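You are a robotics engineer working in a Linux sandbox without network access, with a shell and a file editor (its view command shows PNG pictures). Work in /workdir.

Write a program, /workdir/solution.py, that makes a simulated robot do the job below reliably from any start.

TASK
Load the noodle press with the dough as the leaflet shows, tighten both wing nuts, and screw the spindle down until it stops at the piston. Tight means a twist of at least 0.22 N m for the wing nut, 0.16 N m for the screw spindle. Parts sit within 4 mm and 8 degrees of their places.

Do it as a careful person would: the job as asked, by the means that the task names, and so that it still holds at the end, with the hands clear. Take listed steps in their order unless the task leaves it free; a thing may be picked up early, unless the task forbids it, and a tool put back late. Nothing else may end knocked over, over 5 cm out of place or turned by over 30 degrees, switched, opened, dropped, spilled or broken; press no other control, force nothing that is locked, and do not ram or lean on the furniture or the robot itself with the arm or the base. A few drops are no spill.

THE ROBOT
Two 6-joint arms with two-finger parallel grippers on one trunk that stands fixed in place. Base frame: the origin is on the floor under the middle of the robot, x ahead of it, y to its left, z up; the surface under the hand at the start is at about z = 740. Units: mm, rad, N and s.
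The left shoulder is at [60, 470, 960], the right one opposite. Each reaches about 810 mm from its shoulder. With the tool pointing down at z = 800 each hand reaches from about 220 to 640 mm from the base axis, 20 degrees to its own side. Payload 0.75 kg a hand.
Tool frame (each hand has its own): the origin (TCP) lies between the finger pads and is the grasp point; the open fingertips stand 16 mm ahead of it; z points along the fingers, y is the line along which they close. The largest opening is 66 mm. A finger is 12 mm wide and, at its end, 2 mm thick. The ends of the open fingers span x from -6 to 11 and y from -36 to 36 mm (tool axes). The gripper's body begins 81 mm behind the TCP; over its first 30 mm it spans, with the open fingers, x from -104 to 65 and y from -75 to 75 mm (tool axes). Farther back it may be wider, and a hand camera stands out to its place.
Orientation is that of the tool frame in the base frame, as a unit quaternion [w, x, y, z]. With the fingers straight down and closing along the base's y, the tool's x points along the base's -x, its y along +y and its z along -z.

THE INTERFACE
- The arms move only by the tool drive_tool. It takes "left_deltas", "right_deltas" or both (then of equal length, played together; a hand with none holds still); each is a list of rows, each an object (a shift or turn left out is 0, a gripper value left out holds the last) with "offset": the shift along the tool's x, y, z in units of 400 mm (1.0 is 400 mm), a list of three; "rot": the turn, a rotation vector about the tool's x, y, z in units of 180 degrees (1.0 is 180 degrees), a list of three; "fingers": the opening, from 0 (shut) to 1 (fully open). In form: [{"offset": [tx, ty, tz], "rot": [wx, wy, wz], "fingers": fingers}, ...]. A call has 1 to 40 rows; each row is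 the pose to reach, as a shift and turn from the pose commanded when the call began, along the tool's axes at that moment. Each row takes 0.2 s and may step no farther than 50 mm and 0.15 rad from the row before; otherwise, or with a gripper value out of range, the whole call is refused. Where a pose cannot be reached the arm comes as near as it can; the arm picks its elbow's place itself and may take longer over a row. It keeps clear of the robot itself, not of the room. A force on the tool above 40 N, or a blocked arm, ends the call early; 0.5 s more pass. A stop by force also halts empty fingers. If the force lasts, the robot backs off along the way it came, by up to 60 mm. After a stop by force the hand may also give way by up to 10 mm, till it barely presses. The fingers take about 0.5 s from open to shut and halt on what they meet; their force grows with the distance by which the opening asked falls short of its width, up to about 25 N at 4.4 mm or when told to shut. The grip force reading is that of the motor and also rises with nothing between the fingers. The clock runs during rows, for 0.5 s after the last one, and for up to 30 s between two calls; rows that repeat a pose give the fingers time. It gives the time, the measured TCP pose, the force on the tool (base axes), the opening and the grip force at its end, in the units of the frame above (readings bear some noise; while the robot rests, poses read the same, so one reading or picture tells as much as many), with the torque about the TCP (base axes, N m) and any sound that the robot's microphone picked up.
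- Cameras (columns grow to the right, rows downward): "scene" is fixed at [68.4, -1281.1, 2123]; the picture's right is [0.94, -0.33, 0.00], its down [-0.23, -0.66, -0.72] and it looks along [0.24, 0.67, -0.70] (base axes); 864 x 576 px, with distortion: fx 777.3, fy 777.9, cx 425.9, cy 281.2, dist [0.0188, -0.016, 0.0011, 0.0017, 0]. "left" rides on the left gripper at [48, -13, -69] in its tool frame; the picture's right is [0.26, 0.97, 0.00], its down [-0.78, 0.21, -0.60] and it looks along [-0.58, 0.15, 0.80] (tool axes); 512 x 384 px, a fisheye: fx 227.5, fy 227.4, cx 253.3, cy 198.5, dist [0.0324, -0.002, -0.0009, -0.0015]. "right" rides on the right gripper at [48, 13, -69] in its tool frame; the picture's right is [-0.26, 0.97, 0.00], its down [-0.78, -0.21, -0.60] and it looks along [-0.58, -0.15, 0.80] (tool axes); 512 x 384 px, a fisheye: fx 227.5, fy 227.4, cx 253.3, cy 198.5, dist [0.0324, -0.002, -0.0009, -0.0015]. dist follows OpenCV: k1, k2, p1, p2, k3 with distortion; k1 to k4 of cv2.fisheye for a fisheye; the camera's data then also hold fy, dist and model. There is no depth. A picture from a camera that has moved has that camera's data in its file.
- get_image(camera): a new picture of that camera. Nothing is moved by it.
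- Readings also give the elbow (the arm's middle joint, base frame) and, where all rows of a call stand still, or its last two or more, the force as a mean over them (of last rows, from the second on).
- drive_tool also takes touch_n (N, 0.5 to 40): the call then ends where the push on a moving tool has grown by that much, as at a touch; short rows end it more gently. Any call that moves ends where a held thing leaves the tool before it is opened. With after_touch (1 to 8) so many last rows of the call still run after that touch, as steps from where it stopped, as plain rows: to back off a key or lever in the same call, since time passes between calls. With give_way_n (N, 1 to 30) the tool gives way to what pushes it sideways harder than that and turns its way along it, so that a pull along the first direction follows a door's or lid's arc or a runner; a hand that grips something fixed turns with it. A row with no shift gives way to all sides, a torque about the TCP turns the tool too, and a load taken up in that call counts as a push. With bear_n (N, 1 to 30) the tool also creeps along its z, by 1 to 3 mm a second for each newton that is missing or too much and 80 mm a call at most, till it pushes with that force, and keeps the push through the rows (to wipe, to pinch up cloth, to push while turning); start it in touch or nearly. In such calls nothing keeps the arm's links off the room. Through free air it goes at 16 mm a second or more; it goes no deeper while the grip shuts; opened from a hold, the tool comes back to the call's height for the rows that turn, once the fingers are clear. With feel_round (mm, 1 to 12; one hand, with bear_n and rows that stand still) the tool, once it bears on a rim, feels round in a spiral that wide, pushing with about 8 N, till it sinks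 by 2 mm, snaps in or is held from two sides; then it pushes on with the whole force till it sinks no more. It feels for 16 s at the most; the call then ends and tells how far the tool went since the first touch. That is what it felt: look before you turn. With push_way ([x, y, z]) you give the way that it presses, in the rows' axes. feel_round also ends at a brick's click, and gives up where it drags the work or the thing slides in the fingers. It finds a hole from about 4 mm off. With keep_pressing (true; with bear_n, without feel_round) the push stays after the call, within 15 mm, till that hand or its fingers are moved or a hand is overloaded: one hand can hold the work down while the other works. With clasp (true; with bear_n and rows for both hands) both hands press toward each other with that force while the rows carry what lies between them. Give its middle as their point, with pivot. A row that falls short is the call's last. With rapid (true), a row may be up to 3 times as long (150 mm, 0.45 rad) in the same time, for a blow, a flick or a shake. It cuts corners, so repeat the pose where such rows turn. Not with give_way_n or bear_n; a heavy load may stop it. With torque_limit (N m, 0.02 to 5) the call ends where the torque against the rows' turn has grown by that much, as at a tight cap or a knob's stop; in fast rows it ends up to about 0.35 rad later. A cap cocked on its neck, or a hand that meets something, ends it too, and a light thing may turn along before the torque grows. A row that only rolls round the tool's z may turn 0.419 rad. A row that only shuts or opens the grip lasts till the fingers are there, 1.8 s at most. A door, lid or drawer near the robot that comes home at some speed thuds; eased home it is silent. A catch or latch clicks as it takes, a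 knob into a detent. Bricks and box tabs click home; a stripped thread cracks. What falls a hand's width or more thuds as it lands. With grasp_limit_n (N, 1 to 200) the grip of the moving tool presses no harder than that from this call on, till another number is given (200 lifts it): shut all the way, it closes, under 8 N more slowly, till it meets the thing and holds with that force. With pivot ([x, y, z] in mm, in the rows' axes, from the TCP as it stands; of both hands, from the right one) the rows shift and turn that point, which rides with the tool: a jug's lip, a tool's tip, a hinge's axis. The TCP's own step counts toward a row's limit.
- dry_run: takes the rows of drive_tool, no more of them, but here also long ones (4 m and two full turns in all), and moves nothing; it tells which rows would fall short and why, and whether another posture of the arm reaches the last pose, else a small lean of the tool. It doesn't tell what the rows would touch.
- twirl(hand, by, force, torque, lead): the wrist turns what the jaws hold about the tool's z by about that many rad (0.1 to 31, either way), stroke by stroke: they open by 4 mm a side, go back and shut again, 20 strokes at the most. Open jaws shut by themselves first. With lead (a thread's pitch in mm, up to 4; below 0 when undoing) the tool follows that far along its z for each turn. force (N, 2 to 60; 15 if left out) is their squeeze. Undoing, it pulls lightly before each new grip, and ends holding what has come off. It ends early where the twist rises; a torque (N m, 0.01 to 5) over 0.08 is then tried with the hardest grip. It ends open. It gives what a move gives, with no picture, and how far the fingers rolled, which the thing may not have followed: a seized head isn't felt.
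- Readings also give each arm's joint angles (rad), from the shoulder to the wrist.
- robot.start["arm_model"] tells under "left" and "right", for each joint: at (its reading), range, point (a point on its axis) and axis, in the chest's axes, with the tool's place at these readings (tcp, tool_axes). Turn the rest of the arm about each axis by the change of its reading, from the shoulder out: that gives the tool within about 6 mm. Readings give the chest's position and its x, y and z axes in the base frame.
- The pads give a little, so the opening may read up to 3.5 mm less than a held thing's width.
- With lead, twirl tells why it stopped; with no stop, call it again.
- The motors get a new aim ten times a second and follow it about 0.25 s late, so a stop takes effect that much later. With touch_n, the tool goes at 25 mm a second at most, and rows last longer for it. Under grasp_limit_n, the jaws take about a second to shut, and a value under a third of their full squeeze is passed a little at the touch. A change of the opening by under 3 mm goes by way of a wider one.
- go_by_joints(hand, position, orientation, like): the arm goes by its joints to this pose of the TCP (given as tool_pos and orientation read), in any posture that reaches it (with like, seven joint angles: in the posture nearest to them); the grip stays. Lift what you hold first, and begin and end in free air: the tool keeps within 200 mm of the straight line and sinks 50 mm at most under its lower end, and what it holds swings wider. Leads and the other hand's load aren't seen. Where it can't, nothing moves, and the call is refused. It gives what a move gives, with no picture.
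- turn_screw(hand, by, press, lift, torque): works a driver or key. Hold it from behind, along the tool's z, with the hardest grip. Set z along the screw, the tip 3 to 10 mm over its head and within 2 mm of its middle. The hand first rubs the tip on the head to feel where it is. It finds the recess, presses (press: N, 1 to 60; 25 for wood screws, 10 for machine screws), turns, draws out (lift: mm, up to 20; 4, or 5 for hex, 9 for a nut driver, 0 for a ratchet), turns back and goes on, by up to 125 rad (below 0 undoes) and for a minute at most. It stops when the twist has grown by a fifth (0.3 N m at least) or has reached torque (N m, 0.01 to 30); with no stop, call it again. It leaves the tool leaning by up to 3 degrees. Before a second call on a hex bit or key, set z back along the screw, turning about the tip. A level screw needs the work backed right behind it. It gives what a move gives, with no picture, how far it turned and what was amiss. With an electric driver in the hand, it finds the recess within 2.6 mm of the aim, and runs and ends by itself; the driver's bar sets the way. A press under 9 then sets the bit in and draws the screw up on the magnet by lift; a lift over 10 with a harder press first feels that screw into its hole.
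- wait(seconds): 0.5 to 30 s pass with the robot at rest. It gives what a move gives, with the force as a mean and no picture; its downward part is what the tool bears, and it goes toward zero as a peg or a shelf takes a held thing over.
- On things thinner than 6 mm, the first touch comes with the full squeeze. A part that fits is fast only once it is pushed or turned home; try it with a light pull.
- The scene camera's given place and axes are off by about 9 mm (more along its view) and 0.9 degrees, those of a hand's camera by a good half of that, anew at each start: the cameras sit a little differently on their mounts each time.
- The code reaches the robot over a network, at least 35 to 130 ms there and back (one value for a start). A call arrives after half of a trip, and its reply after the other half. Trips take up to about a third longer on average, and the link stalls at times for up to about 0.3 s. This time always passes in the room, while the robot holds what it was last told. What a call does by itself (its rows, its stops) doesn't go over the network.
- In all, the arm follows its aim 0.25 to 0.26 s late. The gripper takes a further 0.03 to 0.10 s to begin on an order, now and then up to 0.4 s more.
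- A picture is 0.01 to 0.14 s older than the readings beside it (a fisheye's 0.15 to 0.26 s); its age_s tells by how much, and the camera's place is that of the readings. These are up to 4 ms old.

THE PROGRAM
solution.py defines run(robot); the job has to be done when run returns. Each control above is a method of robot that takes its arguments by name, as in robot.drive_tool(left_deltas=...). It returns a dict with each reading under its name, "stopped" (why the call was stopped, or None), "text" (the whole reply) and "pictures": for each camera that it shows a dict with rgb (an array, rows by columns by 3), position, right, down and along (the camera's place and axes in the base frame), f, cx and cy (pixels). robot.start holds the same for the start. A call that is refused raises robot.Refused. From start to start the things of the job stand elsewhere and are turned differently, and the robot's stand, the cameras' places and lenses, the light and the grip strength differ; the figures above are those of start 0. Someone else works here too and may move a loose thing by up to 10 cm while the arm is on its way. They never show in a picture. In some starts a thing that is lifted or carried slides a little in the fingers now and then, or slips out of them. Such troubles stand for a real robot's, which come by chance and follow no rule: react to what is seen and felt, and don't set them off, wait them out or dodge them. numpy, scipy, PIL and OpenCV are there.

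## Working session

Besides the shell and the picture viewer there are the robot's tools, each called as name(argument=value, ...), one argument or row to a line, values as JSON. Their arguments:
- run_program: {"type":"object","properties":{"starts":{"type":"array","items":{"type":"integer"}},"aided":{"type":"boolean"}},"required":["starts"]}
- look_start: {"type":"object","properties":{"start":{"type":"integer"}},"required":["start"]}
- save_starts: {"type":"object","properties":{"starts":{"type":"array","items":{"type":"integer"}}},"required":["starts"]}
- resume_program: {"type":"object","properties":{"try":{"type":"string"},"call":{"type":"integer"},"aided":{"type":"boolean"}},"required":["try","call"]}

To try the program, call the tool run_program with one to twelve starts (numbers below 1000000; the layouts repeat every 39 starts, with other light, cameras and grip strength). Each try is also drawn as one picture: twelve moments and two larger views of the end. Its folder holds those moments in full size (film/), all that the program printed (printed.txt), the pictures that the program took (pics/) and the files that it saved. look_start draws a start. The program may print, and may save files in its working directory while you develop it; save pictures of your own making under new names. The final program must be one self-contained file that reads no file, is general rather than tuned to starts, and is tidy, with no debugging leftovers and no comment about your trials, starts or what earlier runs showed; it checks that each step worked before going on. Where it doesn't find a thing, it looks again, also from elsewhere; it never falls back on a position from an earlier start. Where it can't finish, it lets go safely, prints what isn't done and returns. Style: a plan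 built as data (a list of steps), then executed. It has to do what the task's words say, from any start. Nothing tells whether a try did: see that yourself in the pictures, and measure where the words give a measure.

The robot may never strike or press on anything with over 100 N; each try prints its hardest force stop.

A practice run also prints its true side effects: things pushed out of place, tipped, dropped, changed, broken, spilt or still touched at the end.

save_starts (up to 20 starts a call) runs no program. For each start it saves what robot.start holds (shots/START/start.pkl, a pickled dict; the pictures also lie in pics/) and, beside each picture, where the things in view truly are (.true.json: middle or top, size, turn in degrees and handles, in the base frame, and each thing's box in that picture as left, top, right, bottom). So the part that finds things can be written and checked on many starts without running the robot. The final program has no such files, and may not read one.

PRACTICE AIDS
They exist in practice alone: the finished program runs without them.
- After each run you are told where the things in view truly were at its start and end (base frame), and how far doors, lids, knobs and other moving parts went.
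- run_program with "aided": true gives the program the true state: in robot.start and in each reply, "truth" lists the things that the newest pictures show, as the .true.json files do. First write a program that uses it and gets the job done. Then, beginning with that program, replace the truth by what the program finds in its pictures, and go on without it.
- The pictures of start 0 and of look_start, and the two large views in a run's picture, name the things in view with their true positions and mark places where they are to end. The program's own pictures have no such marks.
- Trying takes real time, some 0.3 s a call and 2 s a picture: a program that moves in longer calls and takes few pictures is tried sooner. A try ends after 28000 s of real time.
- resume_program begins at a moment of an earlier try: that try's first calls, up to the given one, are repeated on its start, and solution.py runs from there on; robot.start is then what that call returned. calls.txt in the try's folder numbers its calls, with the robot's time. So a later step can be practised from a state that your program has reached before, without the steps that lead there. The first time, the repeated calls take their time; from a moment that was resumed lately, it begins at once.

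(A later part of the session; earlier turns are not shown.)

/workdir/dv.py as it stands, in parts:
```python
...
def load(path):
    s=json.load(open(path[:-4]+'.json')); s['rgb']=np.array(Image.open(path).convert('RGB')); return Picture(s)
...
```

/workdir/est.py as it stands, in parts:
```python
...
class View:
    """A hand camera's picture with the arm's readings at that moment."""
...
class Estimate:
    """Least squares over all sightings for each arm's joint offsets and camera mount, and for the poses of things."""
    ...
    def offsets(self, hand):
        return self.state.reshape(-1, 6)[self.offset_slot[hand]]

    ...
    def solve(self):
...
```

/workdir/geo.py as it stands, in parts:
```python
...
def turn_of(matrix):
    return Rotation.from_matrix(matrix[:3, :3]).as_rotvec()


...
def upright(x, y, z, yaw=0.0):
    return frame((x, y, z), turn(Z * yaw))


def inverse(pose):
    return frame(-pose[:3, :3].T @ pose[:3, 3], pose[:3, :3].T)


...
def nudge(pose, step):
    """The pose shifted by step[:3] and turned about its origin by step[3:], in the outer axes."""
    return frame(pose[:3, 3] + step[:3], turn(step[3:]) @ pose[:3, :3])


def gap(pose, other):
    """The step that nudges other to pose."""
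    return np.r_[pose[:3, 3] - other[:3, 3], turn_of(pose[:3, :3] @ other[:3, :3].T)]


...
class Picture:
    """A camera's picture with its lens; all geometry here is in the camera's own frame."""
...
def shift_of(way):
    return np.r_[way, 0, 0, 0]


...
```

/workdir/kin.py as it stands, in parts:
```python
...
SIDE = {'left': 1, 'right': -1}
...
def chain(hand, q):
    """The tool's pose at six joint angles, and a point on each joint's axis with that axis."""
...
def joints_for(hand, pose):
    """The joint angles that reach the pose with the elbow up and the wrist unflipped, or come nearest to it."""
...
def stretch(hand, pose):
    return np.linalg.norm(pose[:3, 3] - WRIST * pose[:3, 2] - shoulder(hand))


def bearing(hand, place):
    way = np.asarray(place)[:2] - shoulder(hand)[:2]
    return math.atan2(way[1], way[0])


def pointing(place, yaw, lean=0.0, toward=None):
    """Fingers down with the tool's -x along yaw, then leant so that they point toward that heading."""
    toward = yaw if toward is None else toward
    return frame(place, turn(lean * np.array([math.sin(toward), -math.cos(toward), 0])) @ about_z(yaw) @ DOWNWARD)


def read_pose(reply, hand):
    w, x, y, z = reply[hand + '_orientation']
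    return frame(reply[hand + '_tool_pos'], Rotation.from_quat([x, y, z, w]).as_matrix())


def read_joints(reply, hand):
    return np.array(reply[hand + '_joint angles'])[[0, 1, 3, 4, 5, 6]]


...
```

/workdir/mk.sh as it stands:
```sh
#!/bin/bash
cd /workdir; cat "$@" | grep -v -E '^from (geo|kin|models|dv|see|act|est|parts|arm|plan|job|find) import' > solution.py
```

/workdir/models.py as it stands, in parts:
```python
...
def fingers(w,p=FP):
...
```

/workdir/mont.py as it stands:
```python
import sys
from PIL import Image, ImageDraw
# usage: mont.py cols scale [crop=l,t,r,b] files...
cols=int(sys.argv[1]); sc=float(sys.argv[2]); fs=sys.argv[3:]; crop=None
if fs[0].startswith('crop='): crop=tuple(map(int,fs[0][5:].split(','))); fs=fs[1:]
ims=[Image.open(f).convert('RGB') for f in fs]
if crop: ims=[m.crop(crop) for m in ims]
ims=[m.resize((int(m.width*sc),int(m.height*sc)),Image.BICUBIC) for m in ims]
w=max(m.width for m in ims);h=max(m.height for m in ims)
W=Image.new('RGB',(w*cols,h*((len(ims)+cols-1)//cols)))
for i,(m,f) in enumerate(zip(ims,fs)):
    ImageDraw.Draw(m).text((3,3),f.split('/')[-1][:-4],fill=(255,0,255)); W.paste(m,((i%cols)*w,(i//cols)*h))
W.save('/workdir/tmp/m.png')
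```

View /workdir/tmp/m.png

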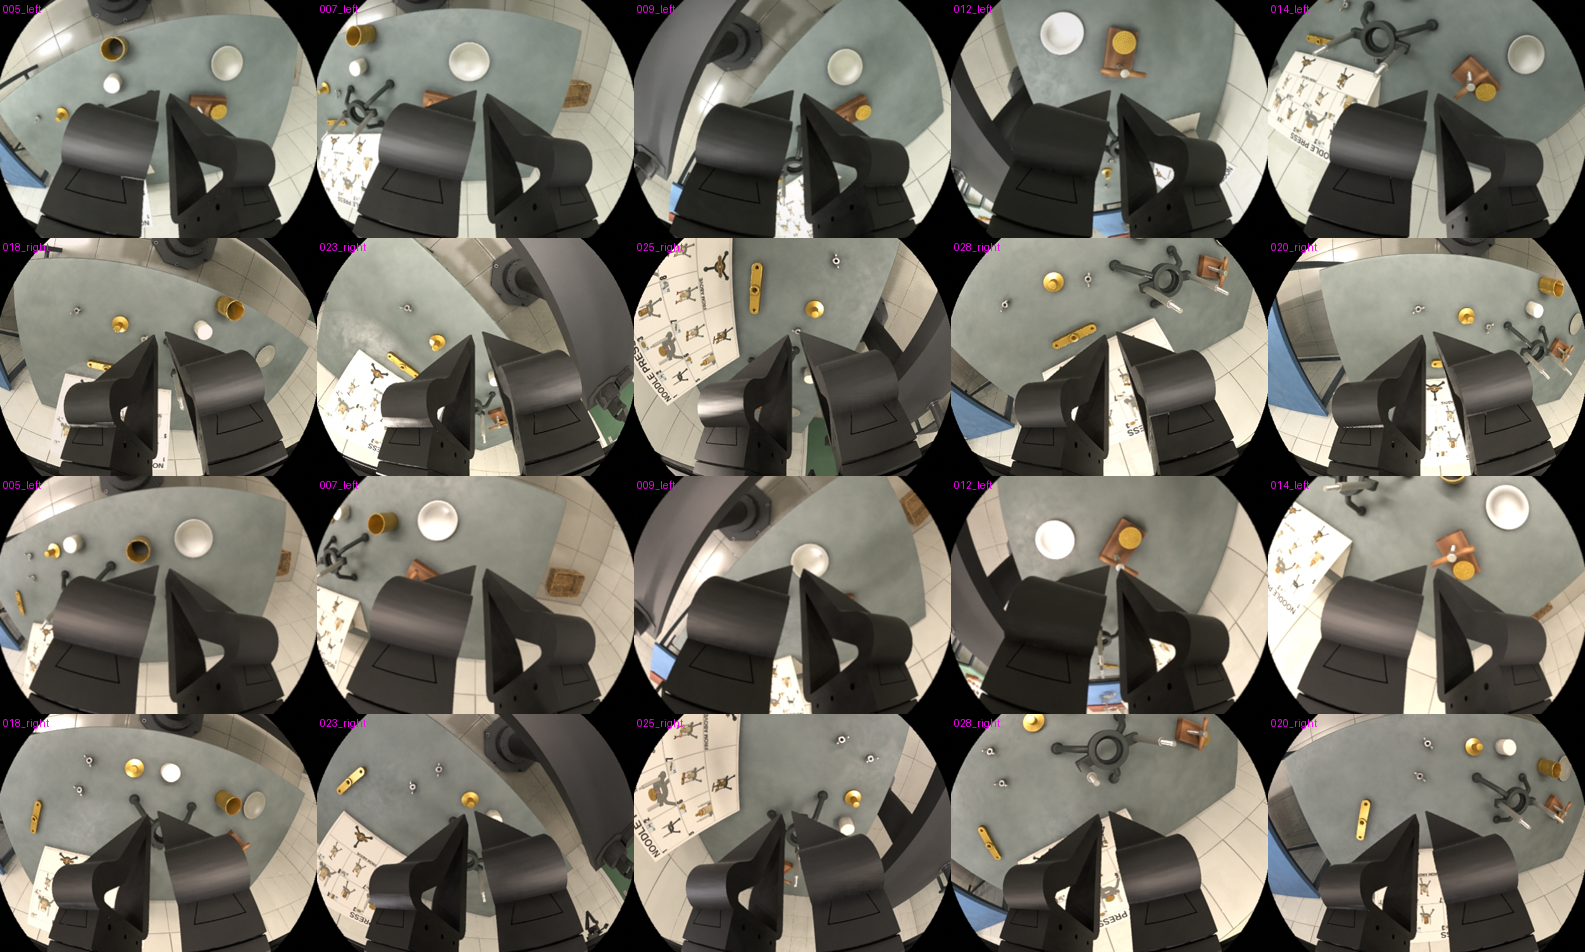

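```bash
cd /workdir && python3 tmp/lagfit.py >/dev/null; cat > tmp/lagfit3.py <<'E'
import pickle,numpy as np,math
np.set_printoptions(precision=1,suppress=True,linewidth=200)
R=pickle.load(open('tmp/lags.pkl','rb'))
def rob(A,y):
    w=np.ones(len(y))
    for _ in range(20):
        x=np.linalg.lstsq(A*w[:,None],y*w,rcond=None)[0]; e=y-A@x; s=1.48*np.median(abs(e)); w=1/np.sqrt(1+(e/(2.5*s))**2)**2
    return x,s,e
F={'1':lambda r:1,'xw':lambda r:r['t2'][1]/500,'xe':lambda r:r['t2'][0]/500,'xt':lambda r:r['t2'][2]/500,'fw':lambda r:r['t3'][0]/300,'ft':lambda r:r['t3'][1]/300,'q2':lambda r:r['q'][1],'q3':lambda r:r['q'][2],'q5':lambda r:r['q'][4],'t4':lambda r:r['t4'][0]/200,'t5':lambda r:r['t5'][0]/200,'a4':lambda r:abs(r['t4'][0]/200),'q4':lambda r:r['q'][3],'q6':lambda r:r['q'][5],'q1':lambda r:r['q'][0]}
def go(j,sag,fr,thr=.012):
    rs=[r for r in R if abs(r['d'][j])>thr and abs(r['lag'][j])<.06]
    y=np.array([r['lag'][j]*1000 for r in rs]); sg=np.array([np.sign(r['d'][j]) for r in rs])
    A=np.array([[F[k](r) for k in sag]+[-s*F[k](r) for k in fr] for r,s in zip(rs,sg)]); x,s,e=rob(A,y)
    slow=np.array([abs(r['d'][j])/r['n']<.03 for r in rs])
    print('q',j+1,sag,fr,x,'sd %.1f rms %.1f slow %.1f'%(s,np.sqrt(np.mean(e**2)),np.sqrt(np.mean(e[slow]**2))))
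go(0,['1'],['1']);go(0,['1','q1'],['1','xw'])
go(1,['1'],['1']);go(1,['1','q2'],['1']);go(1,['1','q2'],['1','xw']);go(1,['1','q2','q3'],['1','q2']);go(1,['1','xw','xe'],['1','xw']);go(1,['1','xt','xe'],['xt'])
go(2,['1'],['1']);go(2,['1','q2','q3'],['1']);go(2,['1','q2','q3','q5'],['1']);go(2,['1','ft'],['1']);go(2,['1','ft','fw'],['1']);go(2,['1','ft','fw','q3'],['1'])
go(3,['1'],['1']);go(3,['1','t4'],['1']);go(3,['1','t4','q4'],['1','a4'])
go(4,['1'],['1']);go(4,['1','t5'],['1']);go(4,['1','t5','q5'],['1'])
go(5,['1'],['1']);go(5,['1','q6'],['1'])
E
python3 tmp/lagfit3.py
```

```text
q 1 ['1'] ['1'] [0.3 4.3] sd 3.4 rms 4.2 slow 4.6
q 1 ['1', 'q1'] ['1', 'xw'] [-2.1  5.2 10.2 -6.2] sd 2.9 rms 4.0 slow 4.5
q 2 ['1'] ['1'] [12.3  8.4] sd 4.9 rms 5.7 slow 4.5
q 2 ['1', 'q2'] ['1'] [11.4 12.4  9.7] sd 4.0 rms 4.4 slow 3.2
q 2 ['1', 'q2'] ['1', 'xw'] [11.4 17.8  1.6 12.2] sd 3.5 rms 4.0 slow 3.0
q 2 ['1', 'q2', 'q3'] ['1', 'q2'] [17.8 13.8 -3.2  9.3  8.7] sd 3.5 rms 3.9 slow 2.9
q 2 ['1', 'xw', 'xe'] ['1', 'xw'] [-3.3 20.3 10.4  0.1 13.7] sd 3.4 rms 3.9 slow 2.9
q 2 ['1', 'xt', 'xe'] ['xt'] [12.1 -5.4 35.6 11.8] sd 3.6 rms 3.9 slow 3.0
q 3 ['1'] ['1'] [12.3  8.8] sd 5.0 rms 7.1 slow 5.4
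q 3 ['1', 'q2', 'q3'] ['1'] [10.   5.2  1.1  8.6] sd 4.9 rms 6.8 slow 5.1
q 3 ['1', 'q2', 'q3', 'q5'] ['1'] [ 37.8  -7.3 -10.4  -6.4   8.3] sd 4.9 rms 6.7 slow 5.0
q 3 ['1', 'ft'] ['1'] [3.  8.  8.6] sd 5.0 rms 6.9 slow 5.2
q 3 ['1', 'ft', 'fw'] ['1'] [-21.2  12.7  20.5   8.3] sd 4.8 rms 6.7 slow 5.0
q 3 ['1', 'ft', 'fw', 'q3'] ['1'] [-12.2  12.1  14.3  -1.4   8.3] sd 4.9 rms 6.7 slow 5.0
q 4 ['1'] ['1'] [-0.3  4.8] sd 6.1 rms 7.5 slow 5.1
q 4 ['1', 't4'] ['1'] [-0.4  6.2  4.1] sd 6.1 rms 7.3 slow 5.0
q 4 ['1', 't4', 'q4'] ['1', 'a4'] [ -0.2 -16.1  -8.6   2.8   3.1] sd 5.6 rms 6.7 slow 4.8
q 5 ['1'] ['1'] [0.5 2.2] sd 4.5 rms 5.0 slow 4.7
q 5 ['1', 't5'] ['1'] [0.3 1.3 2.1] sd 4.5 rms 5.0 slow 4.7
q 5 ['1', 't5', 'q5'] ['1'] [ 1.3  0.6 -0.9  2.1] sd 4.5 rms 5.0 slow 4.7
q 6 ['1'] ['1'] [0.5 6.2] sd 5.4 rms 6.9 slow 6.0
q 6 ['1', 'q6'] ['1'] [ 0.4 -0.8  5.9] sd 5.4 rms 6.8 slow 5.8
```

```bash
cd /workdir && stat -c '%y %n' solution.py | cut -c12-19,36- ; for d in runs/029_start*; do echo $d $(stat -c '%y' $d/pics/005_left.png $d/pics/028_right.png $d/log.pkl $d/film.png | cut -c12-19); done; head -12 runs/029_start1/calls.txt | cut -c1-200; ls runs/029_start1
```

```text
07:23:33 solution.py
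runs/029_start1 00:00:00 00:00:00 07:28:11 00:00:00
runs/029_start14 00:00:00 00:00:00 07:26:30 00:00:00
runs/029_start18 00:00:00 00:00:00 07:25:54 00:00:00
runs/029_start25 00:00:00 00:00:00 07:29:05 00:00:00
runs/029_start27 00:00:00 00:00:00 07:25:53 00:00:00
runs/029_start29 00:00:00 00:00:00 07:28:58 00:00:00
runs/029_start35 00:00:00 00:00:00 07:28:32 00:00:00
runs/029_start4 00:00:00 00:00:00 07:25:55 00:00:00
runs/029_start6 00:00:00 07:26:29 00:00:00
runs/029_start7 00:00:00 00:00:00 07:27:00 00:00:00
runs/029_start8 07:28:31 00:00:00
runs/029_start9 00:00:00 00:00:00 07:27:00 00:00:00
1 1.6 s go_by_joints
2 3.1 s go_by_joints
3 5.3 s drive_tool
4 5.3 s get_image
5 7.3 s drive_tool
6 7.3 s get_image
7 9.5 s drive_tool
8 9.6 s get_image
9 11.8 s drive_tool
10 11.8 s get_image
11 15.6 s drive_tool
12 15.6 s get_image
calls.txt
film
film.png
log.pkl
pics
printed.txt
solution.pystat: cannot statx 'runs/029_start6/pics/005_left.png': No such file or directory
stat: cannot statx 'runs/029_start8/pics/005_left.png': No such file or directory
stat: cannot statx 'runs/029_start8/pics/028_right.png': No such file or directory
```

```bash
cd /workdir && python3 - <<'E'
import pickle,glob,re,collections
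seen=collections.OrderedDict()
for f in sorted(glob.glob('runs/0*/log.pkl')):
    try: L=pickle.load(open(f,'rb'))
    except Exception: continue
    for n,kw,r in L:
        if r.get('stopped'): seen.setdefault(('S',re.sub(r'[-\d.]+','#',r['stopped'])),(f[5:16],r['stopped']))
        for l in r.get('text','').split('\n'):
            if l and not l.startswith(('left_','right_','chest','time','truth')): seen.setdefault(('T',re.sub(r'[-\d.]+','#',l)[:70]),(f[5:16],l[:330]))
for k,v in seen.items(): print(k[0],v)
print([k for k in r])
E
grep -h -i -E "left the|slip|leaves" runs/*/printed.txt | cut -c1-400 | head
```

```text
T ('004_start0/', "left joints allow a turn about the tool's z of: [3.316, -2.793]")
T ('004_start0/', 'taken')
T ('004_start0/', 'left hand would fall short: row 1 (row 1: the arm is stretched; short by 89.0 mm and 0.122 rad; no clear posture reaches the last pose from here)')
T ('004_start0/', 'every row is in reach')
T ('004_start0/', "right joints allow a turn about the tool's z of: [2.793, -3.142]")
S ('011_start8/', 'stopped in row 1 (left hand): the held thing left the tool; the commanded pose is now the measured one')
T ('011_start8/', 'stopped in row 1 (left hand): the held thing left the tool; the commanded pose is now the measured one')
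S ('014_start8/', 'stopped in row 3 (left hand): it sank and bears again, or is held from two sides; the commanded pose is now the measured one')
T ('014_start8/', 'the left tool went since the first touch: [-2.3, -6.5, -6.3]')
T ('014_start8/', 'stopped in row 3 (left hand): it sank and bears again, or is held from two sides; the commanded pose is now the measured one')
S ('021_start4/', 'the grip shut on nothing')
T ('021_start4/', 'fingers rolled: 0.0')
T ('021_start4/', 'strokes: 0')
T ('021_start4/', 'stopped: the grip shut on nothing')
S ('023_start4/', 'stopped in row 3 (right hand): the torque grew by the amount asked; the commanded pose is now the measured one')
T ('023_start4/', 'stopped in row 3 (right hand): the torque grew by the amount asked; the commanded pose is now the measured one')
['stopped', 'text', 'time', 'left_tool_pos', 'left_orientation', 'left_force', 'left_wrist_torque', 'left_grip_width', 'left_finger_force', 'left_joint angles', 'left_elbow', 'right_tool_pos', 'right_orientation', 'right_force', 'right_wrist_torque', 'right_grip_width', 'right_finger_force', 'right_joint angles', 'right_elbow', "right joints allow a turn about the tool's z of", 'chest position', 'chest axes', 'truth', 'pictures', 'cmd']
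   text: ['stopped in row 1 (left hand): the held thing left the tool; the commanded pose is now the measured one']
```

```bash
cd /workdir && cat > arm.py <<'E'
from geo import *
from kin import *
from est import *


# ---------------------------------------------------------------- driving the arms

OPEN = 66.0


class Trouble(Exception):
    """A step has gone wrong in a way that another try may mend."""


class Slipped(Trouble):
    pass


def lifted(pose, height):
    return nudge(pose, shift_of(Z * height))


def between(start, end, count):
    step = gap(end, start)
    return [nudge(start, step * (k + 1) / count) for k in range(count)]


def rows_needed(start, end, shift=45.0, spin=0.14):
    step = gap(end, start)
    return math.ceil(max(np.linalg.norm(step[:3]) / shift, np.linalg.norm(step[3:]) / spin, 1e-6))


class Arm:
    """One arm's last order, and how its soft joints sag and stick."""

    def __init__(self, hand, reply):
        self.hand, self.trim = hand, np.zeros(6)
        self.restart(read_pose(reply, hand))

    def restart(self, command):
        self.command, self.aim, self.way = command, joints_for(self.hand, command), np.zeros(6)

    def order(self, joints):
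        """The pose to command so that the joints, coming from the last aim, end at these readings."""
        self.way, self.aim = np.clip(self.way + (joints - self.aim) / 0.003, -1, 1), joints
        sag = np.array([0, 11.4 + 17.8 * joints[1], 12.3, 0, 0, 0])
        friction = np.array([4.3, 9.7 + 8.7 * joints[1], 8.6, 4.5, 2.2, 6.2])
        return chain(self.hand, joints + self.trim + (friction * self.way - sag) / 1000)[0]


class Body:
    """The robot, moved and read in true poses."""

    def __init__(self, robot, estimate):
        self.robot, self.estimate, self.reply = robot, estimate, robot.start
        self.arms = {hand: Arm(hand, robot.start) for hand in SIDE}

    def tool(self, hand):
        return self.estimate.tool(hand, read_joints(self.reply, hand), read_pose(self.reply, hand))

    def aimed(self, hand):
        return chain(hand, self.arms[hand].aim + self.estimate.offsets(hand))[0]

    def width(self, hand):
        return self.reply[hand + '_grip_width']

    def look(self, hand):
        picture = Picture(self.robot.get_image(camera=hand)['pictures'][hand])
        return View(hand, picture, read_joints(self.reply, hand), read_pose(self.reply, hand), self.width(hand))

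    def anchor(self, hand):
        """Give the arm an absolute order for where it stands, since rows only ever tell it changes."""
        arm = self.arms[hand]
        command = arm.order(joints_for(hand, read_pose(self.reply, hand)))
        self.reply = self.robot.go_by_joints(
            hand=hand, position=command[:3, 3].tolist(), like=self.reply[hand + '_joint angles'],
            orientation=np.roll(Rotation.from_matrix(command[:3, :3]).as_quat(), 1).tolist())
        arm.command = command

    def drive(self, commands, opening=None, **options):
        """Send each hand's list of commanded poses as rows; gives whether a limit on the torque ended them."""
        for first in range(0, max(map(len, commands.values())), 40):
            for hand, poses in commands.items():
                steps = [inverse(self.arms[hand].command) @ pose for pose in poses[first:first + 40]]
                options[hand + '_deltas'] = [
                    {'offset': np.round(step[:3, 3] / 400, 9).tolist(), 'rot': np.round(turn_of(step) / math.pi, 9).tolist(),
                     **({} if opening is None else {'fingers': min(opening / OPEN, 1.0)})} for step in steps]
            self.reply = self.robot.drive_tool(**options)
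            stopped = self.reply['stopped']
            for hand, poses in commands.items():
                self.arms[hand].command = poses[first:first + 40][-1]
                if stopped:
                    self.arms[hand].restart(read_pose(self.reply, hand))
            if stopped and 'torque grew' in stopped:
                return True
            if stopped:
                raise (Slipped if 'left the tool' in stopped else Trouble)(stopped)
        return False

    def follow(self, paths, opening=None, **options):
        """Take each hand through its list of true poses, a row for each."""
        commands = {hand: [self.arms[hand].command] for hand in paths}
        for poses in zip(*paths.values()):
            orders = {hand: self.arms[hand].order(joints_for(hand, pose) - self.estimate.offsets(hand))
                      for hand, pose in zip(paths, poses)}
            count = max(rows_needed(commands[hand][-1], order) for hand, order in orders.items())
            for hand, order in orders.items():
                commands[hand] += between(commands[hand][-1], order, count)
        self.drive({hand: poses[1:] for hand, poses in commands.items()}, opening, **options)

    def line(self, hand, end, pace=15.0, opening=None):
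        start = self.aimed(hand)
        self.follow({hand: between(start, end, rows_needed(start, end, pace, 0.1)) + [end]}, opening)

    def grip(self, hands, opening, force=200):
        self.drive({hand: [self.arms[hand].command] * 2 for hand in hands}, opening, grasp_limit_n=force)

    def roll(self, hand, angle, pace=0.4, **options):
        """Turn the last joint alone, clockwise as seen along the fingers."""
        arm, count = self.arms[hand], math.ceil(abs(angle) / pace)
        arm.aim = arm.aim - SIDE[hand] * angle * np.eye(6)[5]
        return self.drive({hand: [arm.command @ upright(0, 0, 0, angle * (k + 1) / count) for k in range(count)]}, **options)
E
cat > debug.py <<'E'


# ---------------------------------------------------------------- practice only
import pickle, time, os
np.set_printoptions(precision=2, suppress=True, linewidth=220)
DEG=np.array([1,1,1,57.3,57.3,57.3]); R=math.radians
class Spy:
    def __init__(s,robot): s.r=robot; s.start=robot.start; s.Refused=robot.Refused; s.log=[('start',{},robot.start)]; s.n=0; s.truth=robot.start.get('truth')
    def __getattr__(s,name):
        def call(**kw):
            r=getattr(s.r,name)(**kw); s.n+=1; s.log.append((name,kw,r))
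            if name=='get_image': s.truth=r.get('truth')
            return r
        return call
    def save(s): pickle.dump(s.log,open('log.pkl','wb'))
E
cat > exp.py <<'E'
SURVEY=[(430,170,1045,-10,.2),(330,330,1050,0,0),(540,330,1045,0,.25),(340,120,1050,-15,0)]
def jmove(b,h,T):
    q0=joints_for(h,b.aimed(h)); q1=joints_for(h,T); n=rows_needed(b.aimed(h),T,30,.1)+2
    b.follow({h:[chain(h,q0+(q1-q0)*(1-math.cos(math.pi*k/n))/2)[0] for k in range(1,n+1)]+[T]})
def okay(h,T,far=597):
    q=joints_for(h,T); return stretch(h,T)<far and abs(q[5])<2.9 and q[4]>.25 and q[4]<2.1 and abs(q[3])<2.9
def run(robot):
    spy=Spy(robot); b=Body(spy,Estimate({h:np.eye(4) for h in SIDE}))
    for h in SIDE: b.anchor(h); jmove(b,h,pointing((330,SIDE[h]*380,1050),0))
    if abs(robot.start['left_tool_pos'][0]*10)%3>=1:
      for h in SIDE:
        s=SIDE[h]
        for x,y,z,yaw,lean in SURVEY+[(430,90,1050,-85,.1),(470,130,1045,60,.2)]:
            T=pointing((x,s*y,z),R(yaw)*s,lean,bearing(h,(x,s*y))); jmove(b,h,T); b.look(h)
        jmove(b,h,pointing((330,s*380,1050),0))
      return spy.save()
    h='left'; rng=np.random.default_rng(1); arm=b.arms[h]
    for k in range(18):
        if k%3==0:
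          while 1:
            c=rng.uniform(-.3,0); r=rng.uniform(430,680); lean=rng.choice([0,0,.3,.7,.9]); flip=rng.choice([0,1]); a=c+rng.uniform(-.6,.6)
            T=pointing((60+r*math.cos(c),470+r*math.sin(c),rng.uniform(900,960)),a+flip*math.pi,lean,a)
            if okay(h,T) and okay(h,lifted(T,50),600): break
        arm.trim*=0; jmove(b,h,nudge(T,np.r_[-20,20,50,0,0,0])); b.line(h,lifted(T,20)); out=[]
        rad=np.array([math.cos(c),math.sin(c),0])
        for i in range(6):
            hop=np.r_[0,0,10,(.03*rad+.02*Z)*(k%3>0)]
            b.follow({h:[nudge(T,hop*f) for f in (1,1,.7,.4,.15,0,0)]}); e=gap(b.tool(h),T); out.append(f'{np.hypot(*e[:2]):.1f}/{e[2]:.1f}/{np.linalg.norm(e[3:])*57.3:.1f}')
            d=arm.aim-joints_for(h,read_pose(b.reply,h))
            if k%3==2 and i>0:
                _,pts,ax=chain(h,arm.aim); J=np.hstack([np.cross(ax,T[:3,3]-pts),ax]).T; W=np.array([1,1,.5,25,25,25]); D=np.array([100,100,100,20,20,10.])
                d=-np.linalg.solve(J.T*W**2@J+np.diag(D**2),J.T@(W**2*e))
            arm.trim+=d*(1 if i==0 else .7)
        b.follow({h:[lifted(T,-z) for z in (3,6,9,9)]}); e=gap(b.tool(h),lifted(T,-9))
        print('ABC'[k%3],' '.join(out),'then',e[:3])
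E
./mk.sh geo.py kin.py est.py parts.py arm.py debug.py exp.py
```

```text
(no output)
```

run_program(
  starts=[1,8,4,7,9,14,18,27],
)

```text
start 1: the program ran to its end; ended at 324 s after 167 calls; force stops 0; side effects: none; picture: runs/030_start1/film.png
truly, at the start (base frame, mm): noodle disc middle [487.0, 247.0, 782.0], turned 130.0 degrees; press barrel middle [327.0, 129.0, 775.0], turned 129.0 degrees; rice dough roll middle [341.0, 29.0, 762.0], turned -78.0 degrees; piston middle [392.0, -276.0, 762.0], turned -158.0 degrees; bridge bar middle [508.0, -220.0, 750.0], turned 95.0 degrees; wing nut middle [389.0, -364.0, 752.0], turned -179.0 degrees; wing nut middle [539.0, -337.0, 752.0], turned 48.0 degrees; screw spindle middle [525.0, 201.0, 786.0], turned 40.0 degrees; press stand middle [494.0, 20.0, 844.0], turned -90.0 degrees; parts block middle [506.0, 224.0, 760.0], turned -50.0 degrees; steel saucer middle [370.0, 340.0, 745.0], turned 90.0 degrees
truly, at the end (base frame, mm): noodle disc middle [487.0, 247.0, 782.0], turned 130.0 degrees; press barrel middle [327.0, 129.0, 775.0], turned 129.0 degrees; rice dough roll middle [341.0, 29.0, 762.0], turned -78.0 degrees; piston middle [392.0, -276.0, 762.0], turned -158.0 degrees; bridge bar middle [508.0, -220.0, 750.0], turned 95.0 degrees; wing nut middle [389.0, -364.0, 752.0], turned -179.0 degrees; wing nut middle [539.0, -337.0, 752.0], turned 48.0 degrees; screw spindle middle [525.0, 201.0, 786.0], turned 40.0 degrees; parts block middle [506.0, 224.0, 760.0], turned -50.0 degrees; steel saucer middle [370.0, 340.0, 745.0], turned 90.0 degrees; press stand middle [494.0, 20.0, 844.0], turned -90.0 degrees
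A 1.1/0.2/0.1 1.8/-1.2/0.3 0.9/-0.7/0.2 1.2/0.5/0.4 1.7/0.2/0.4 0.9/1.2/0.1 then [ 0.31 -0.19 -0.49]
B 0.9/-1.0/0.3 1.3/0.5/0.5 1.2/-0.1/0.2 0.8/-0.7/0.1 0.5/0.1/0.2 0.4/0.9/0.4 then [-0.99  0.31  0.01]
C 1.4/-0.2/0.3 2.1/-0.4/0.3 0.8/0.0/0.2 1.3/0.8/0.4 0.8/-0.5/0.5 1.0/-1.1/0.2 then [ 0.31 -0.19  0.51]
A 1.2/-0.3/0.5 0.6/-0.2/0.3 1.0/0.4/0.1 1.1/-0.9/0.4 1.2/-0.0/0.3 1.3/0.8/0.3 then [ 1.61 -0.25 -0.04]
B 0.7/-0.6/0.4 1.6/-1.2/0.8 1.5/1.2/0.3 0.3/1.1/0.4 0.3/-1.9/0.3 2.3/0.6/0.1 then [-0.49  1.15 -0.64]
C 0.5/-0.6/0.3 0.8/-1.0/0.3 1.7/1.4/0.3 1.0/0.5/0.5 2.0/-0.1/0.3 0.5/-0.3/0.4 then [-0.29  0.35 -0.34]
A 1.3/-1.1/0.3 0.1/-1.0/0.4 0.2/-0.7/0.2 1.5/0.8/0.1 2.0/0.5/0.3 1.9/1.4/0.3 then [-1.7  -1.18 -0.2 ]
B 0.2/-0.7/0.3 1.7/-2.7/0.1 0.9/-2.6/0.2 0.6/0.0/0.3 1.8/-1.3/0.3 1.5/2.1/0.4 then [0.4  1.42 2.2 ]
C 0.6/-1.3/0.4 0.6/-4.3/0.3 0.8/-2.2/0.2 1.5/2.1/0.4 0.7/-0.3/0.3 0.6/-0.1/0.3 then [0.7  0.02 3.7 ]
A 0.4/-1.7/0.1 0.4/1.2/0.2 0.4/0.0/0.2 0.8/-1.6/0.3 1.5/0.7/0.4 1.1/-0.4/0.2 then [-0.18  0.12 -0.2 ]
B 1.1/-1.8/0.3 0.6/0.4/0.3 1.3/-0.1/0.3 0.9/0.8/0.3 1.1/-1.4/0.2 1.1/-2.0/0.3 then [-0.38  1.02  1.7 ]
C 1.4/-2.8/0.5 0.7/0.9/0.3 0.1/0.7/0.3 1.0/-0.7/0.1 0.9/1.2/0.3 0.3/-2.7/0.1 then [1.32 1.02 3.3 ]
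A 0.3/-0.7/0.3 1.2/0.7/0.6 0.8/0.3/0.2 1.0/-1.8/0.2 0.7/-0.4/0.3 0.2/-0.5/0.2 then [-0.04 -0.4   0.92]
B 1.6/0.0/0.1 0.9/-0.9/0.2 1.7/-0.8/0.2 0.6/-0.2/0.3 0.4/0.4/0.2 1.5/0.6/0.5 then [-0.24  0.5  -1.38]
C 1.1/-2.3/0.5 1.6/-0.1/0.4 0.4/-1.8/0.3 1.3/1.1/0.1 0.3/-1.2/0.3 1.3/2.1/0.3 then [-0.94  0.2   1.02]
A 0.4/-1.0/0.3 2.6/-0.7/0.7 1.6/-0.2/0.2 1.1/1.3/0.5 2.5/0.0/0.5 1.9/-0.3/0.3 then [ 0.11 -0.43 -0.28]
B 0.8/-1.7/0.3 0.3/-0.1/0.0 1.3/-0.9/0.3 1.0/-1.4/0.2 0.8/2.8/0.4 1.1/-2.4/0.5 then [1.01 1.37 1.42]
C 0.8/-1.8/0.3 0.8/-0.1/0.3 1.4/-0.1/0.2 2.1/-0.4/0.5 0.6/0.6/0.4 1.3/1.5/0.0 then [0.31 0.17 0.32]

start 8: the program ran to its end; ended at 326 s after 167 calls; force stops 0; side effects: none; picture: runs/030_start8/film.png
truly, at the start (base frame, mm): noodle disc middle [523.0, 286.0, 782.0], turned 63.0 degrees; press barrel middle [438.0, 491.0, 775.0], turned 98.0 degrees; rice dough roll middle [304.0, 146.0, 762.0], turned -131.0 degrees; piston middle [277.0, 12.0, 762.0], turned -149.0 degrees; bridge bar middle [370.0, -188.0, 750.0], turned -177.0 degrees; wing nut middle [475.0, -69.0, 752.0], turned 38.0 degrees; wing nut middle [527.0, -277.0, 752.0], turned 167.0 degrees; screw spindle middle [496.0, 233.0, 786.0], turned -27.0 degrees; press stand middle [444.0, 70.0, 844.0], turned -90.0 degrees; parts block middle [510.0, 260.0, 760.0], turned -117.0 degrees; leaflet middle [699.0, -178.0, 873.0], turned -86.0 degrees; steel saucer middle [320.0, 390.0, 745.0], turned 90.0 degrees
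truly, at the end (base frame, mm): noodle disc middle [523.0, 286.0, 782.0], turned 63.0 degrees; press barrel middle [438.0, 491.0, 775.0], turned 98.0 degrees; rice dough roll middle [304.0, 146.0, 762.0], turned -131.0 degrees; piston middle [277.0, 12.0, 762.0], turned -149.0 degrees; bridge bar middle [370.0, -188.0, 750.0], turned -177.0 degrees; wing nut middle [475.0, -69.0, 752.0], turned 38.0 degrees; wing nut middle [527.0, -277.0, 752.0], turned 167.0 degrees; screw spindle middle [496.0, 233.0, 786.0], turned -27.0 degrees; parts block middle [510.0, 260.0, 760.0], turned -117.0 degrees; steel saucer middle [320.0, 390.0, 745.0], turned 90.0 degrees; press stand middle [444.0, 70.0, 844.0], turned -90.0 degrees
A 0.8/-0.1/0.1 0.5/-1.2/0.2 0.8/-0.1/0.3 1.5/0.7/0.3 1.1/-1.1/0.2 0.6/0.5/0.4 then [-0.09 -1.49 -0.99]
B 0.6/-1.1/0.1 0.9/-0.2/0.1 1.3/-0.3/0.2 1.5/-0.4/0.1 0.4/-0.5/0.1 0.2/0.5/0.1 then [-1.09  0.41  0.01]
C 1.2/-0.5/0.1 1.4/-1.2/0.4 0.9/0.3/0.4 0.4/0.3/0.4 0.8/-0.2/0.1 0.4/-1.8/0.2 then [0.21 0.41 2.41]
A 1.6/-0.6/0.5 0.3/0.4/0.4 0.5/0.4/0.3 0.9/-1.1/0.3 1.6/0.9/0.3 0.7/0.1/0.2 then [ 0.11 -0.15  0.46]
B 2.0/-1.3/0.3 1.3/0.7/0.3 0.6/0.2/0.4 0.7/1.0/0.4 1.3/-0.0/0.3 1.2/-1.0/0.2 then [ 0.01 -0.15 -0.24]
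C 0.8/-2.1/0.5 1.1/-1.1/0.3 2.0/2.2/0.7 0.8/2.1/0.3 0.5/-0.7/0.4 0.4/0.4/0.4 then [-0.09 -0.35  0.56]
A 2.7/-1.2/0.3 0.6/0.5/0.2 1.9/-0.1/0.3 2.2/-0.8/0.3 2.5/0.6/0.2 1.9/0.2/0.4 then [ 0.2  -0.68  0.  ]
B 1.1/-1.1/0.5 0.8/-3.7/0.5 0.3/1.8/0.1 0.5/0.5/0.5 0.7/0.4/0.6 0.4/-1.7/0.2 then [0.4  1.12 1.9 ]
C 1.5/-1.6/0.3 0.8/-0.6/0.4 0.6/0.1/0.1 1.1/-1.6/0.7 0.8/0.8/0.3 0.6/1.8/0.3 then [0.4  1.92 0.  ]
A 2.0/-0.4/0.3 1.4/-0.7/0.3 2.3/-0.8/0.6 1.3/0.5/0.4 1.2/0.7/0.3 1.6/-0.2/0.2 then [ 0.22 -1.88 -1.  ]
B 1.0/-1.4/0.2 1.3/-0.6/0.6 0.6/0.4/0.3 0.8/-1.3/0.3 1.4/0.4/0.6 0.3/1.4/0.2 then [0.92 0.72 0.6 ]
C 0.9/-1.3/0.4 1.3/0.5/0.4 1.5/1.2/0.5 1.4/-1.3/0.5 1.2/0.4/0.1 1.4/-1.4/0.4 then [ 0.72  0.82 -0.1 ]
A 1.2/-0.5/0.3 0.1/-1.3/0.1 0.3/0.6/0.3 0.6/1.2/0.3 0.5/-0.7/0.1 0.5/0.1/0.4 then [ 0.06  0.5  -0.18]
B 0.8/-0.6/0.3 1.0/-0.2/0.5 0.8/0.0/0.2 0.8/-0.3/0.3 0.8/0.7/0.4 0.7/-0.9/0.2 then [-0.54  0.7   0.62]
C 1.2/-1.1/0.2 0.8/-0.3/0.2 1.6/0.4/0.2 0.3/0.1/0.2 1.2/0.1/0.2 0.6/0.0/0.3 then [-0.24  0.4  -1.58]
A 1.8/-1.2/0.2 1.1/0.5/0.2 3.6/-0.1/0.7 0.7/0.7/0.5 2.7/-0.6/0.7 0.3/-0.1/0.2 then [-0.59 -0.73 -0.78]
B 0.8/-0.7/0.3 0.7/-0.1/0.3 0.4/0.3/0.1 0.7/-1.1/0.2 1.0/0.2/0.3 0.8/-0.5/0.5 then [0.81 0.67 0.72]
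C 1.6/-2.2/0.6 1.1/0.9/0.5 0.9/0.8/0.3 0.8/-0.1/0.1 0.2/-1.1/0.4 0.2/-0.1/0.4 then [ 0.31  0.97 -0.18]

start 4: the program ran to its end; ended at 59 s after 30 calls; force stops 0; side effects: none; picture: runs/030_start4/film.png
truly, at the start (base frame, mm): noodle disc middle [559.0, 244.0, 782.0], turned 63.0 degrees; press barrel middle [441.0, 329.0, 775.0], turned -95.0 degrees; rice dough roll middle [290.0, -57.0, 762.0], turned 172.0 degrees; piston middle [316.0, -261.0, 762.0], turned 74.0 degrees; bridge bar middle [461.0, -400.0, 750.0], turned 159.0 degrees; wing nut middle [515.0, -182.0, 752.0], turned -90.0 degrees; wing nut middle [362.0, -321.0, 752.0], turned 179.0 degrees; screw spindle middle [531.0, 190.0, 786.0], turned -27.0 degrees; press stand middle [444.0, -30.0, 844.0], turned -90.0 degrees; steel saucer middle [320.0, 290.0, 745.0], turned 90.0 degrees; parts block middle [545.0, 217.0, 760.0], turned -117.0 degrees; leaflet middle [673.0, -211.0, 873.0], turned -85.0 degrees
truly, at the end (base frame, mm): noodle disc middle [559.0, 244.0, 782.0], turned 63.0 degrees; press barrel middle [441.0, 329.0, 775.0], turned -95.0 degrees; rice dough roll middle [290.0, -57.0, 762.0], turned 172.0 degrees; piston middle [316.0, -261.0, 762.0], turned 74.0 degrees; bridge bar middle [461.0, -400.0, 750.0], turned 159.0 degrees; wing nut middle [515.0, -182.0, 752.0], turned -90.0 degrees; wing nut middle [362.0, -321.0, 752.0], turned 179.0 degrees; screw spindle middle [531.0, 190.0, 786.0], turned -27.0 degrees; steel saucer middle [320.0, 290.0, 745.0], turned 90.0 degrees; parts block middle [545.0, 217.0, 760.0], turned -117.0 degrees; press stand middle [444.0, -30.0, 844.0], turned -90.0 degrees; leaflet middle [673.0,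 -211.0, 873.0], turned -85.0 degrees

start 7: the program ran to its end; ended at 58 s after 30 calls; force stops 0; side effects: none; picture: runs/030_start7/film.png
truly, at the start (base frame, mm): noodle disc middle [669.0, 189.0, 782.0], turned 80.0 degrees; press barrel middle [319.0, 46.0, 775.0], turned -153.0 degrees; rice dough roll middle [341.0, 171.0, 762.0], turned -100.0 degrees; piston middle [299.0, -62.0, 762.0], turned -105.0 degrees; bridge bar middle [566.0, -223.0, 750.0], turned 87.0 degrees; wing nut middle [492.0, -168.0, 752.0], turned 7.0 degrees; wing nut middle [435.0, -252.0, 752.0], turned 123.0 degrees; screw spindle middle [659.0, 130.0, 786.0], turned -10.0 degrees; press stand middle [494.0, 20.0, 844.0], turned -90.0 degrees; steel saucer middle [370.0, 340.0, 745.0], turned 90.0 degrees
truly, at the end (base frame, mm): noodle disc middle [669.0, 189.0, 782.0], turned 80.0 degrees; press barrel middle [319.0, 46.0, 775.0], turned -153.0 degrees; rice dough roll middle [341.0, 171.0, 762.0], turned -100.0 degrees; piston middle [299.0, -62.0, 762.0], turned -105.0 degrees; bridge bar middle [566.0, -223.0, 750.0], turned 87.0 degrees; wing nut middle [492.0, -168.0, 752.0], turned 7.0 degrees; wing nut middle [435.0, -252.0, 752.0], turned 123.0 degrees; screw spindle middle [659.0, 130.0, 786.0], turned -10.0 degrees; steel saucer middle [370.0, 340.0, 745.0], turned 90.0 degrees

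start 9: the program ran to its end; ended at 59 s after 30 calls; force stops 0; side effects: none; picture: runs/030_start9/film.png
truly, at the start (base frame, mm): noodle disc middle [621.0, 295.0, 782.0], turned 73.0 degrees; press barrel middle [676.0, 128.0, 775.0], turned 99.0 degrees; rice dough roll middle [300.0, 405.0, 762.0], turned -106.0 degrees; piston middle [335.0, -66.0, 762.0], turned 175.0 degrees; bridge bar middle [350.0, -358.0, 750.0], turned -18.0 degrees; wing nut middle [416.0, -193.0, 752.0], turned -3.0 degrees; wing nut middle [520.0, -266.0, 752.0], turned 129.0 degrees; screw spindle middle [603.0, 238.0, 786.0], turned -17.0 degrees; press stand middle [494.0, 20.0, 844.0], turned -90.0 degrees; leaflet middle [660.0, -308.0, 873.0], turned -91.0 degrees; steel saucer middle [370.0, 340.0, 745.0], turned 90.0 degrees
truly, at the end (base frame, mm): noodle disc middle [621.0, 295.0, 782.0], turned 73.0 degrees; press barrel middle [676.0, 128.0, 775.0], turned 99.0 degrees; rice dough roll middle [300.0, 405.0, 762.0], turned -106.0 degrees; piston middle [335.0, -66.0, 762.0], turned 175.0 degrees; bridge bar middle [350.0, -358.0, 750.0], turned -18.0 degrees; wing nut middle [416.0, -193.0, 752.0], turned -3.0 degrees; wing nut middle [520.0, -266.0, 752.0], turned 129.0 degrees; screw spindle middle [603.0, 238.0, 786.0], turned -17.0 degrees; steel saucer middle [370.0, 340.0, 745.0], turned 90.0 degrees; leaflet middle [660.0, -308.0, 873.0], turned -91.0 degrees; parts block middle [612.0, 266.0, 760.0], turned -107.0 degrees

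start 14: the program ran to its end; ended at 62 s after 30 calls; force stops 0; side effects: none; picture: runs/030_start14/film.png
truly, at the start (base frame, mm): noodle disc middle [542.0, 307.0, 782.0], turned 65.0 degrees; press barrel middle [631.0, 148.0, 775.0], turned -167.0 degrees; rice dough roll middle [298.0, 231.0, 762.0], turned -134.0 degrees; piston middle [349.0, -181.0, 762.0], turned 144.0 degrees; bridge bar middle [296.0, -57.0, 750.0], turned -78.0 degrees; wing nut middle [350.0, -288.0, 752.0], turned 157.0 degrees; wing nut middle [402.0, -384.0, 752.0], turned 160.0 degrees; screw spindle middle [517.0, 253.0, 786.0], turned -25.0 degrees; press stand middle [494.0, 20.0, 844.0], turned -90.0 degrees
truly, at the end (base frame, mm): noodle disc middle [542.0, 307.0, 782.0], turned 65.0 degrees; press barrel middle [631.0, 148.0, 775.0], turned -167.0 degrees; rice dough roll middle [298.0, 231.0, 762.0], turned -134.0 degrees; piston middle [349.0, -181.0, 762.0], turned 144.0 degrees; bridge bar middle [296.0, -57.0, 750.0], turned -78.0 degrees; wing nut middle [350.0, -288.0, 752.0], turned 157.0 degrees; wing nut middle [402.0, -384.0, 752.0], turned 160.0 degrees; screw spindle middle [517.0, 253.0, 786.0], turned -25.0 degrees; steel saucer middle [370.0, 340.0, 745.0], turned 90.0 degrees; parts block middle [530.0, 280.0, 760.0], turned -115.0 degrees; leaflet middle [698.0, -376.0, 873.0], turned -105.0 degrees

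start 18: the program ran to its end; ended at 59 s after 30 calls; force stops 0; side effects: none; picture: runs/030_start18/film.png
truly, at the start (base frame, mm): noodle disc middle [634.0, 195.0, 782.0], turned 83.0 degrees; press barrel middle [355.0, -1.0, 775.0], turned -155.0 degrees; rice dough roll middle [538.0, 328.0, 762.0], turned -180.0 degrees; piston middle [507.0, -248.0, 762.0], turned -11.0 degrees; bridge bar middle [635.0, -307.0, 750.0], turned 128.0 degrees; wing nut middle [406.0, -159.0, 752.0], turned 102.0 degrees; wing nut middle [444.0, -304.0, 752.0], turned 47.0 degrees; screw spindle middle [627.0, 135.0, 786.0], turned -7.0 degrees; press stand middle [544.0, -30.0, 844.0], turned -90.0 degrees; steel saucer middle [420.0, 290.0, 745.0], turned 90.0 degrees
truly, at the end (base frame, mm): noodle disc middle [634.0, 195.0, 782.0], turned 83.0 degrees; press barrel middle [355.0, -1.0, 775.0], turned -155.0 degrees; rice dough roll middle [538.0, 328.0, 762.0], turned -180.0 degrees; piston middle [507.0, -248.0, 762.0], turned -11.0 degrees; bridge bar middle [635.0, -307.0, 750.0], turned 128.0 degrees; wing nut middle [406.0, -159.0, 752.0], turned 102.0 degrees; wing nut middle [444.0, -304.0, 752.0], turned 47.0 degrees; screw spindle middle [627.0, 135.0, 786.0], turned -7.0 degrees; steel saucer middle [420.0, 290.0, 745.0], turned 90.0 degrees

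start 27: the program ran to its end; ended at 58 s after 30 calls; force stops 0; side effects: none; picture: runs/030_start27/film.png
truly, at the start (base frame, mm): noodle disc middle [605.0, 245.0, 782.0], turned 60.0 degrees; press barrel middle [426.0, 99.0, 775.0], turned -38.0 degrees; rice dough roll middle [381.0, -83.0, 762.0], turned -74.0 degrees; piston middle [385.0, -173.0, 762.0], turned 121.0 degrees; bridge bar middle [552.0, -508.0, 750.0], turned 152.0 degrees; wing nut middle [371.0, -293.0, 752.0], turned 33.0 degrees; wing nut middle [452.0, -322.0, 752.0], turned 42.0 degrees; screw spindle middle [575.0, 193.0, 786.0], turned -30.0 degrees; press stand middle [544.0, -80.0, 844.0], turned -90.0 degrees; steel saucer middle [420.0, 240.0, 745.0], turned 90.0 degrees; parts block middle [590.0, 219.0, 760.0], turned -120.0 degrees; leaflet middle [794.0, -307.0, 873.0], turned -97.0 degrees
truly, at the end (base frame, mm): noodle disc middle [605.0, 245.0, 782.0], turned 60.0 degrees; press barrel middle [426.0, 99.0, 775.0], turned -38.0 degrees; rice dough roll middle [381.0, -83.0, 762.0], turned -74.0 degrees; piston middle [385.0, -173.0, 762.0], turned 121.0 degrees; bridge bar middle [552.0, -508.0, 750.0], turned 152.0 degrees; wing nut middle [371.0, -293.0, 752.0], turned 33.0 degrees; wing nut middle [452.0, -322.0, 752.0], turned 42.0 degrees; screw spindle middle [575.0, 193.0, 786.0], turned -30.0 degrees; steel saucer middle [420.0, 240.0, 745.0], turned 90.0 degrees; press stand middle [544.0, -80.0, 844.0], turned -90.0 degrees; parts block middle [590.0, 219.0, 760.0], turned -120.0 degrees
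```

```bash
cd /workdir
python3 mont.py 4 0.75 $(ls runs/030_start18/pics/*_[lr]*.png | grep -v 000_)
```

```text
(no output)
```

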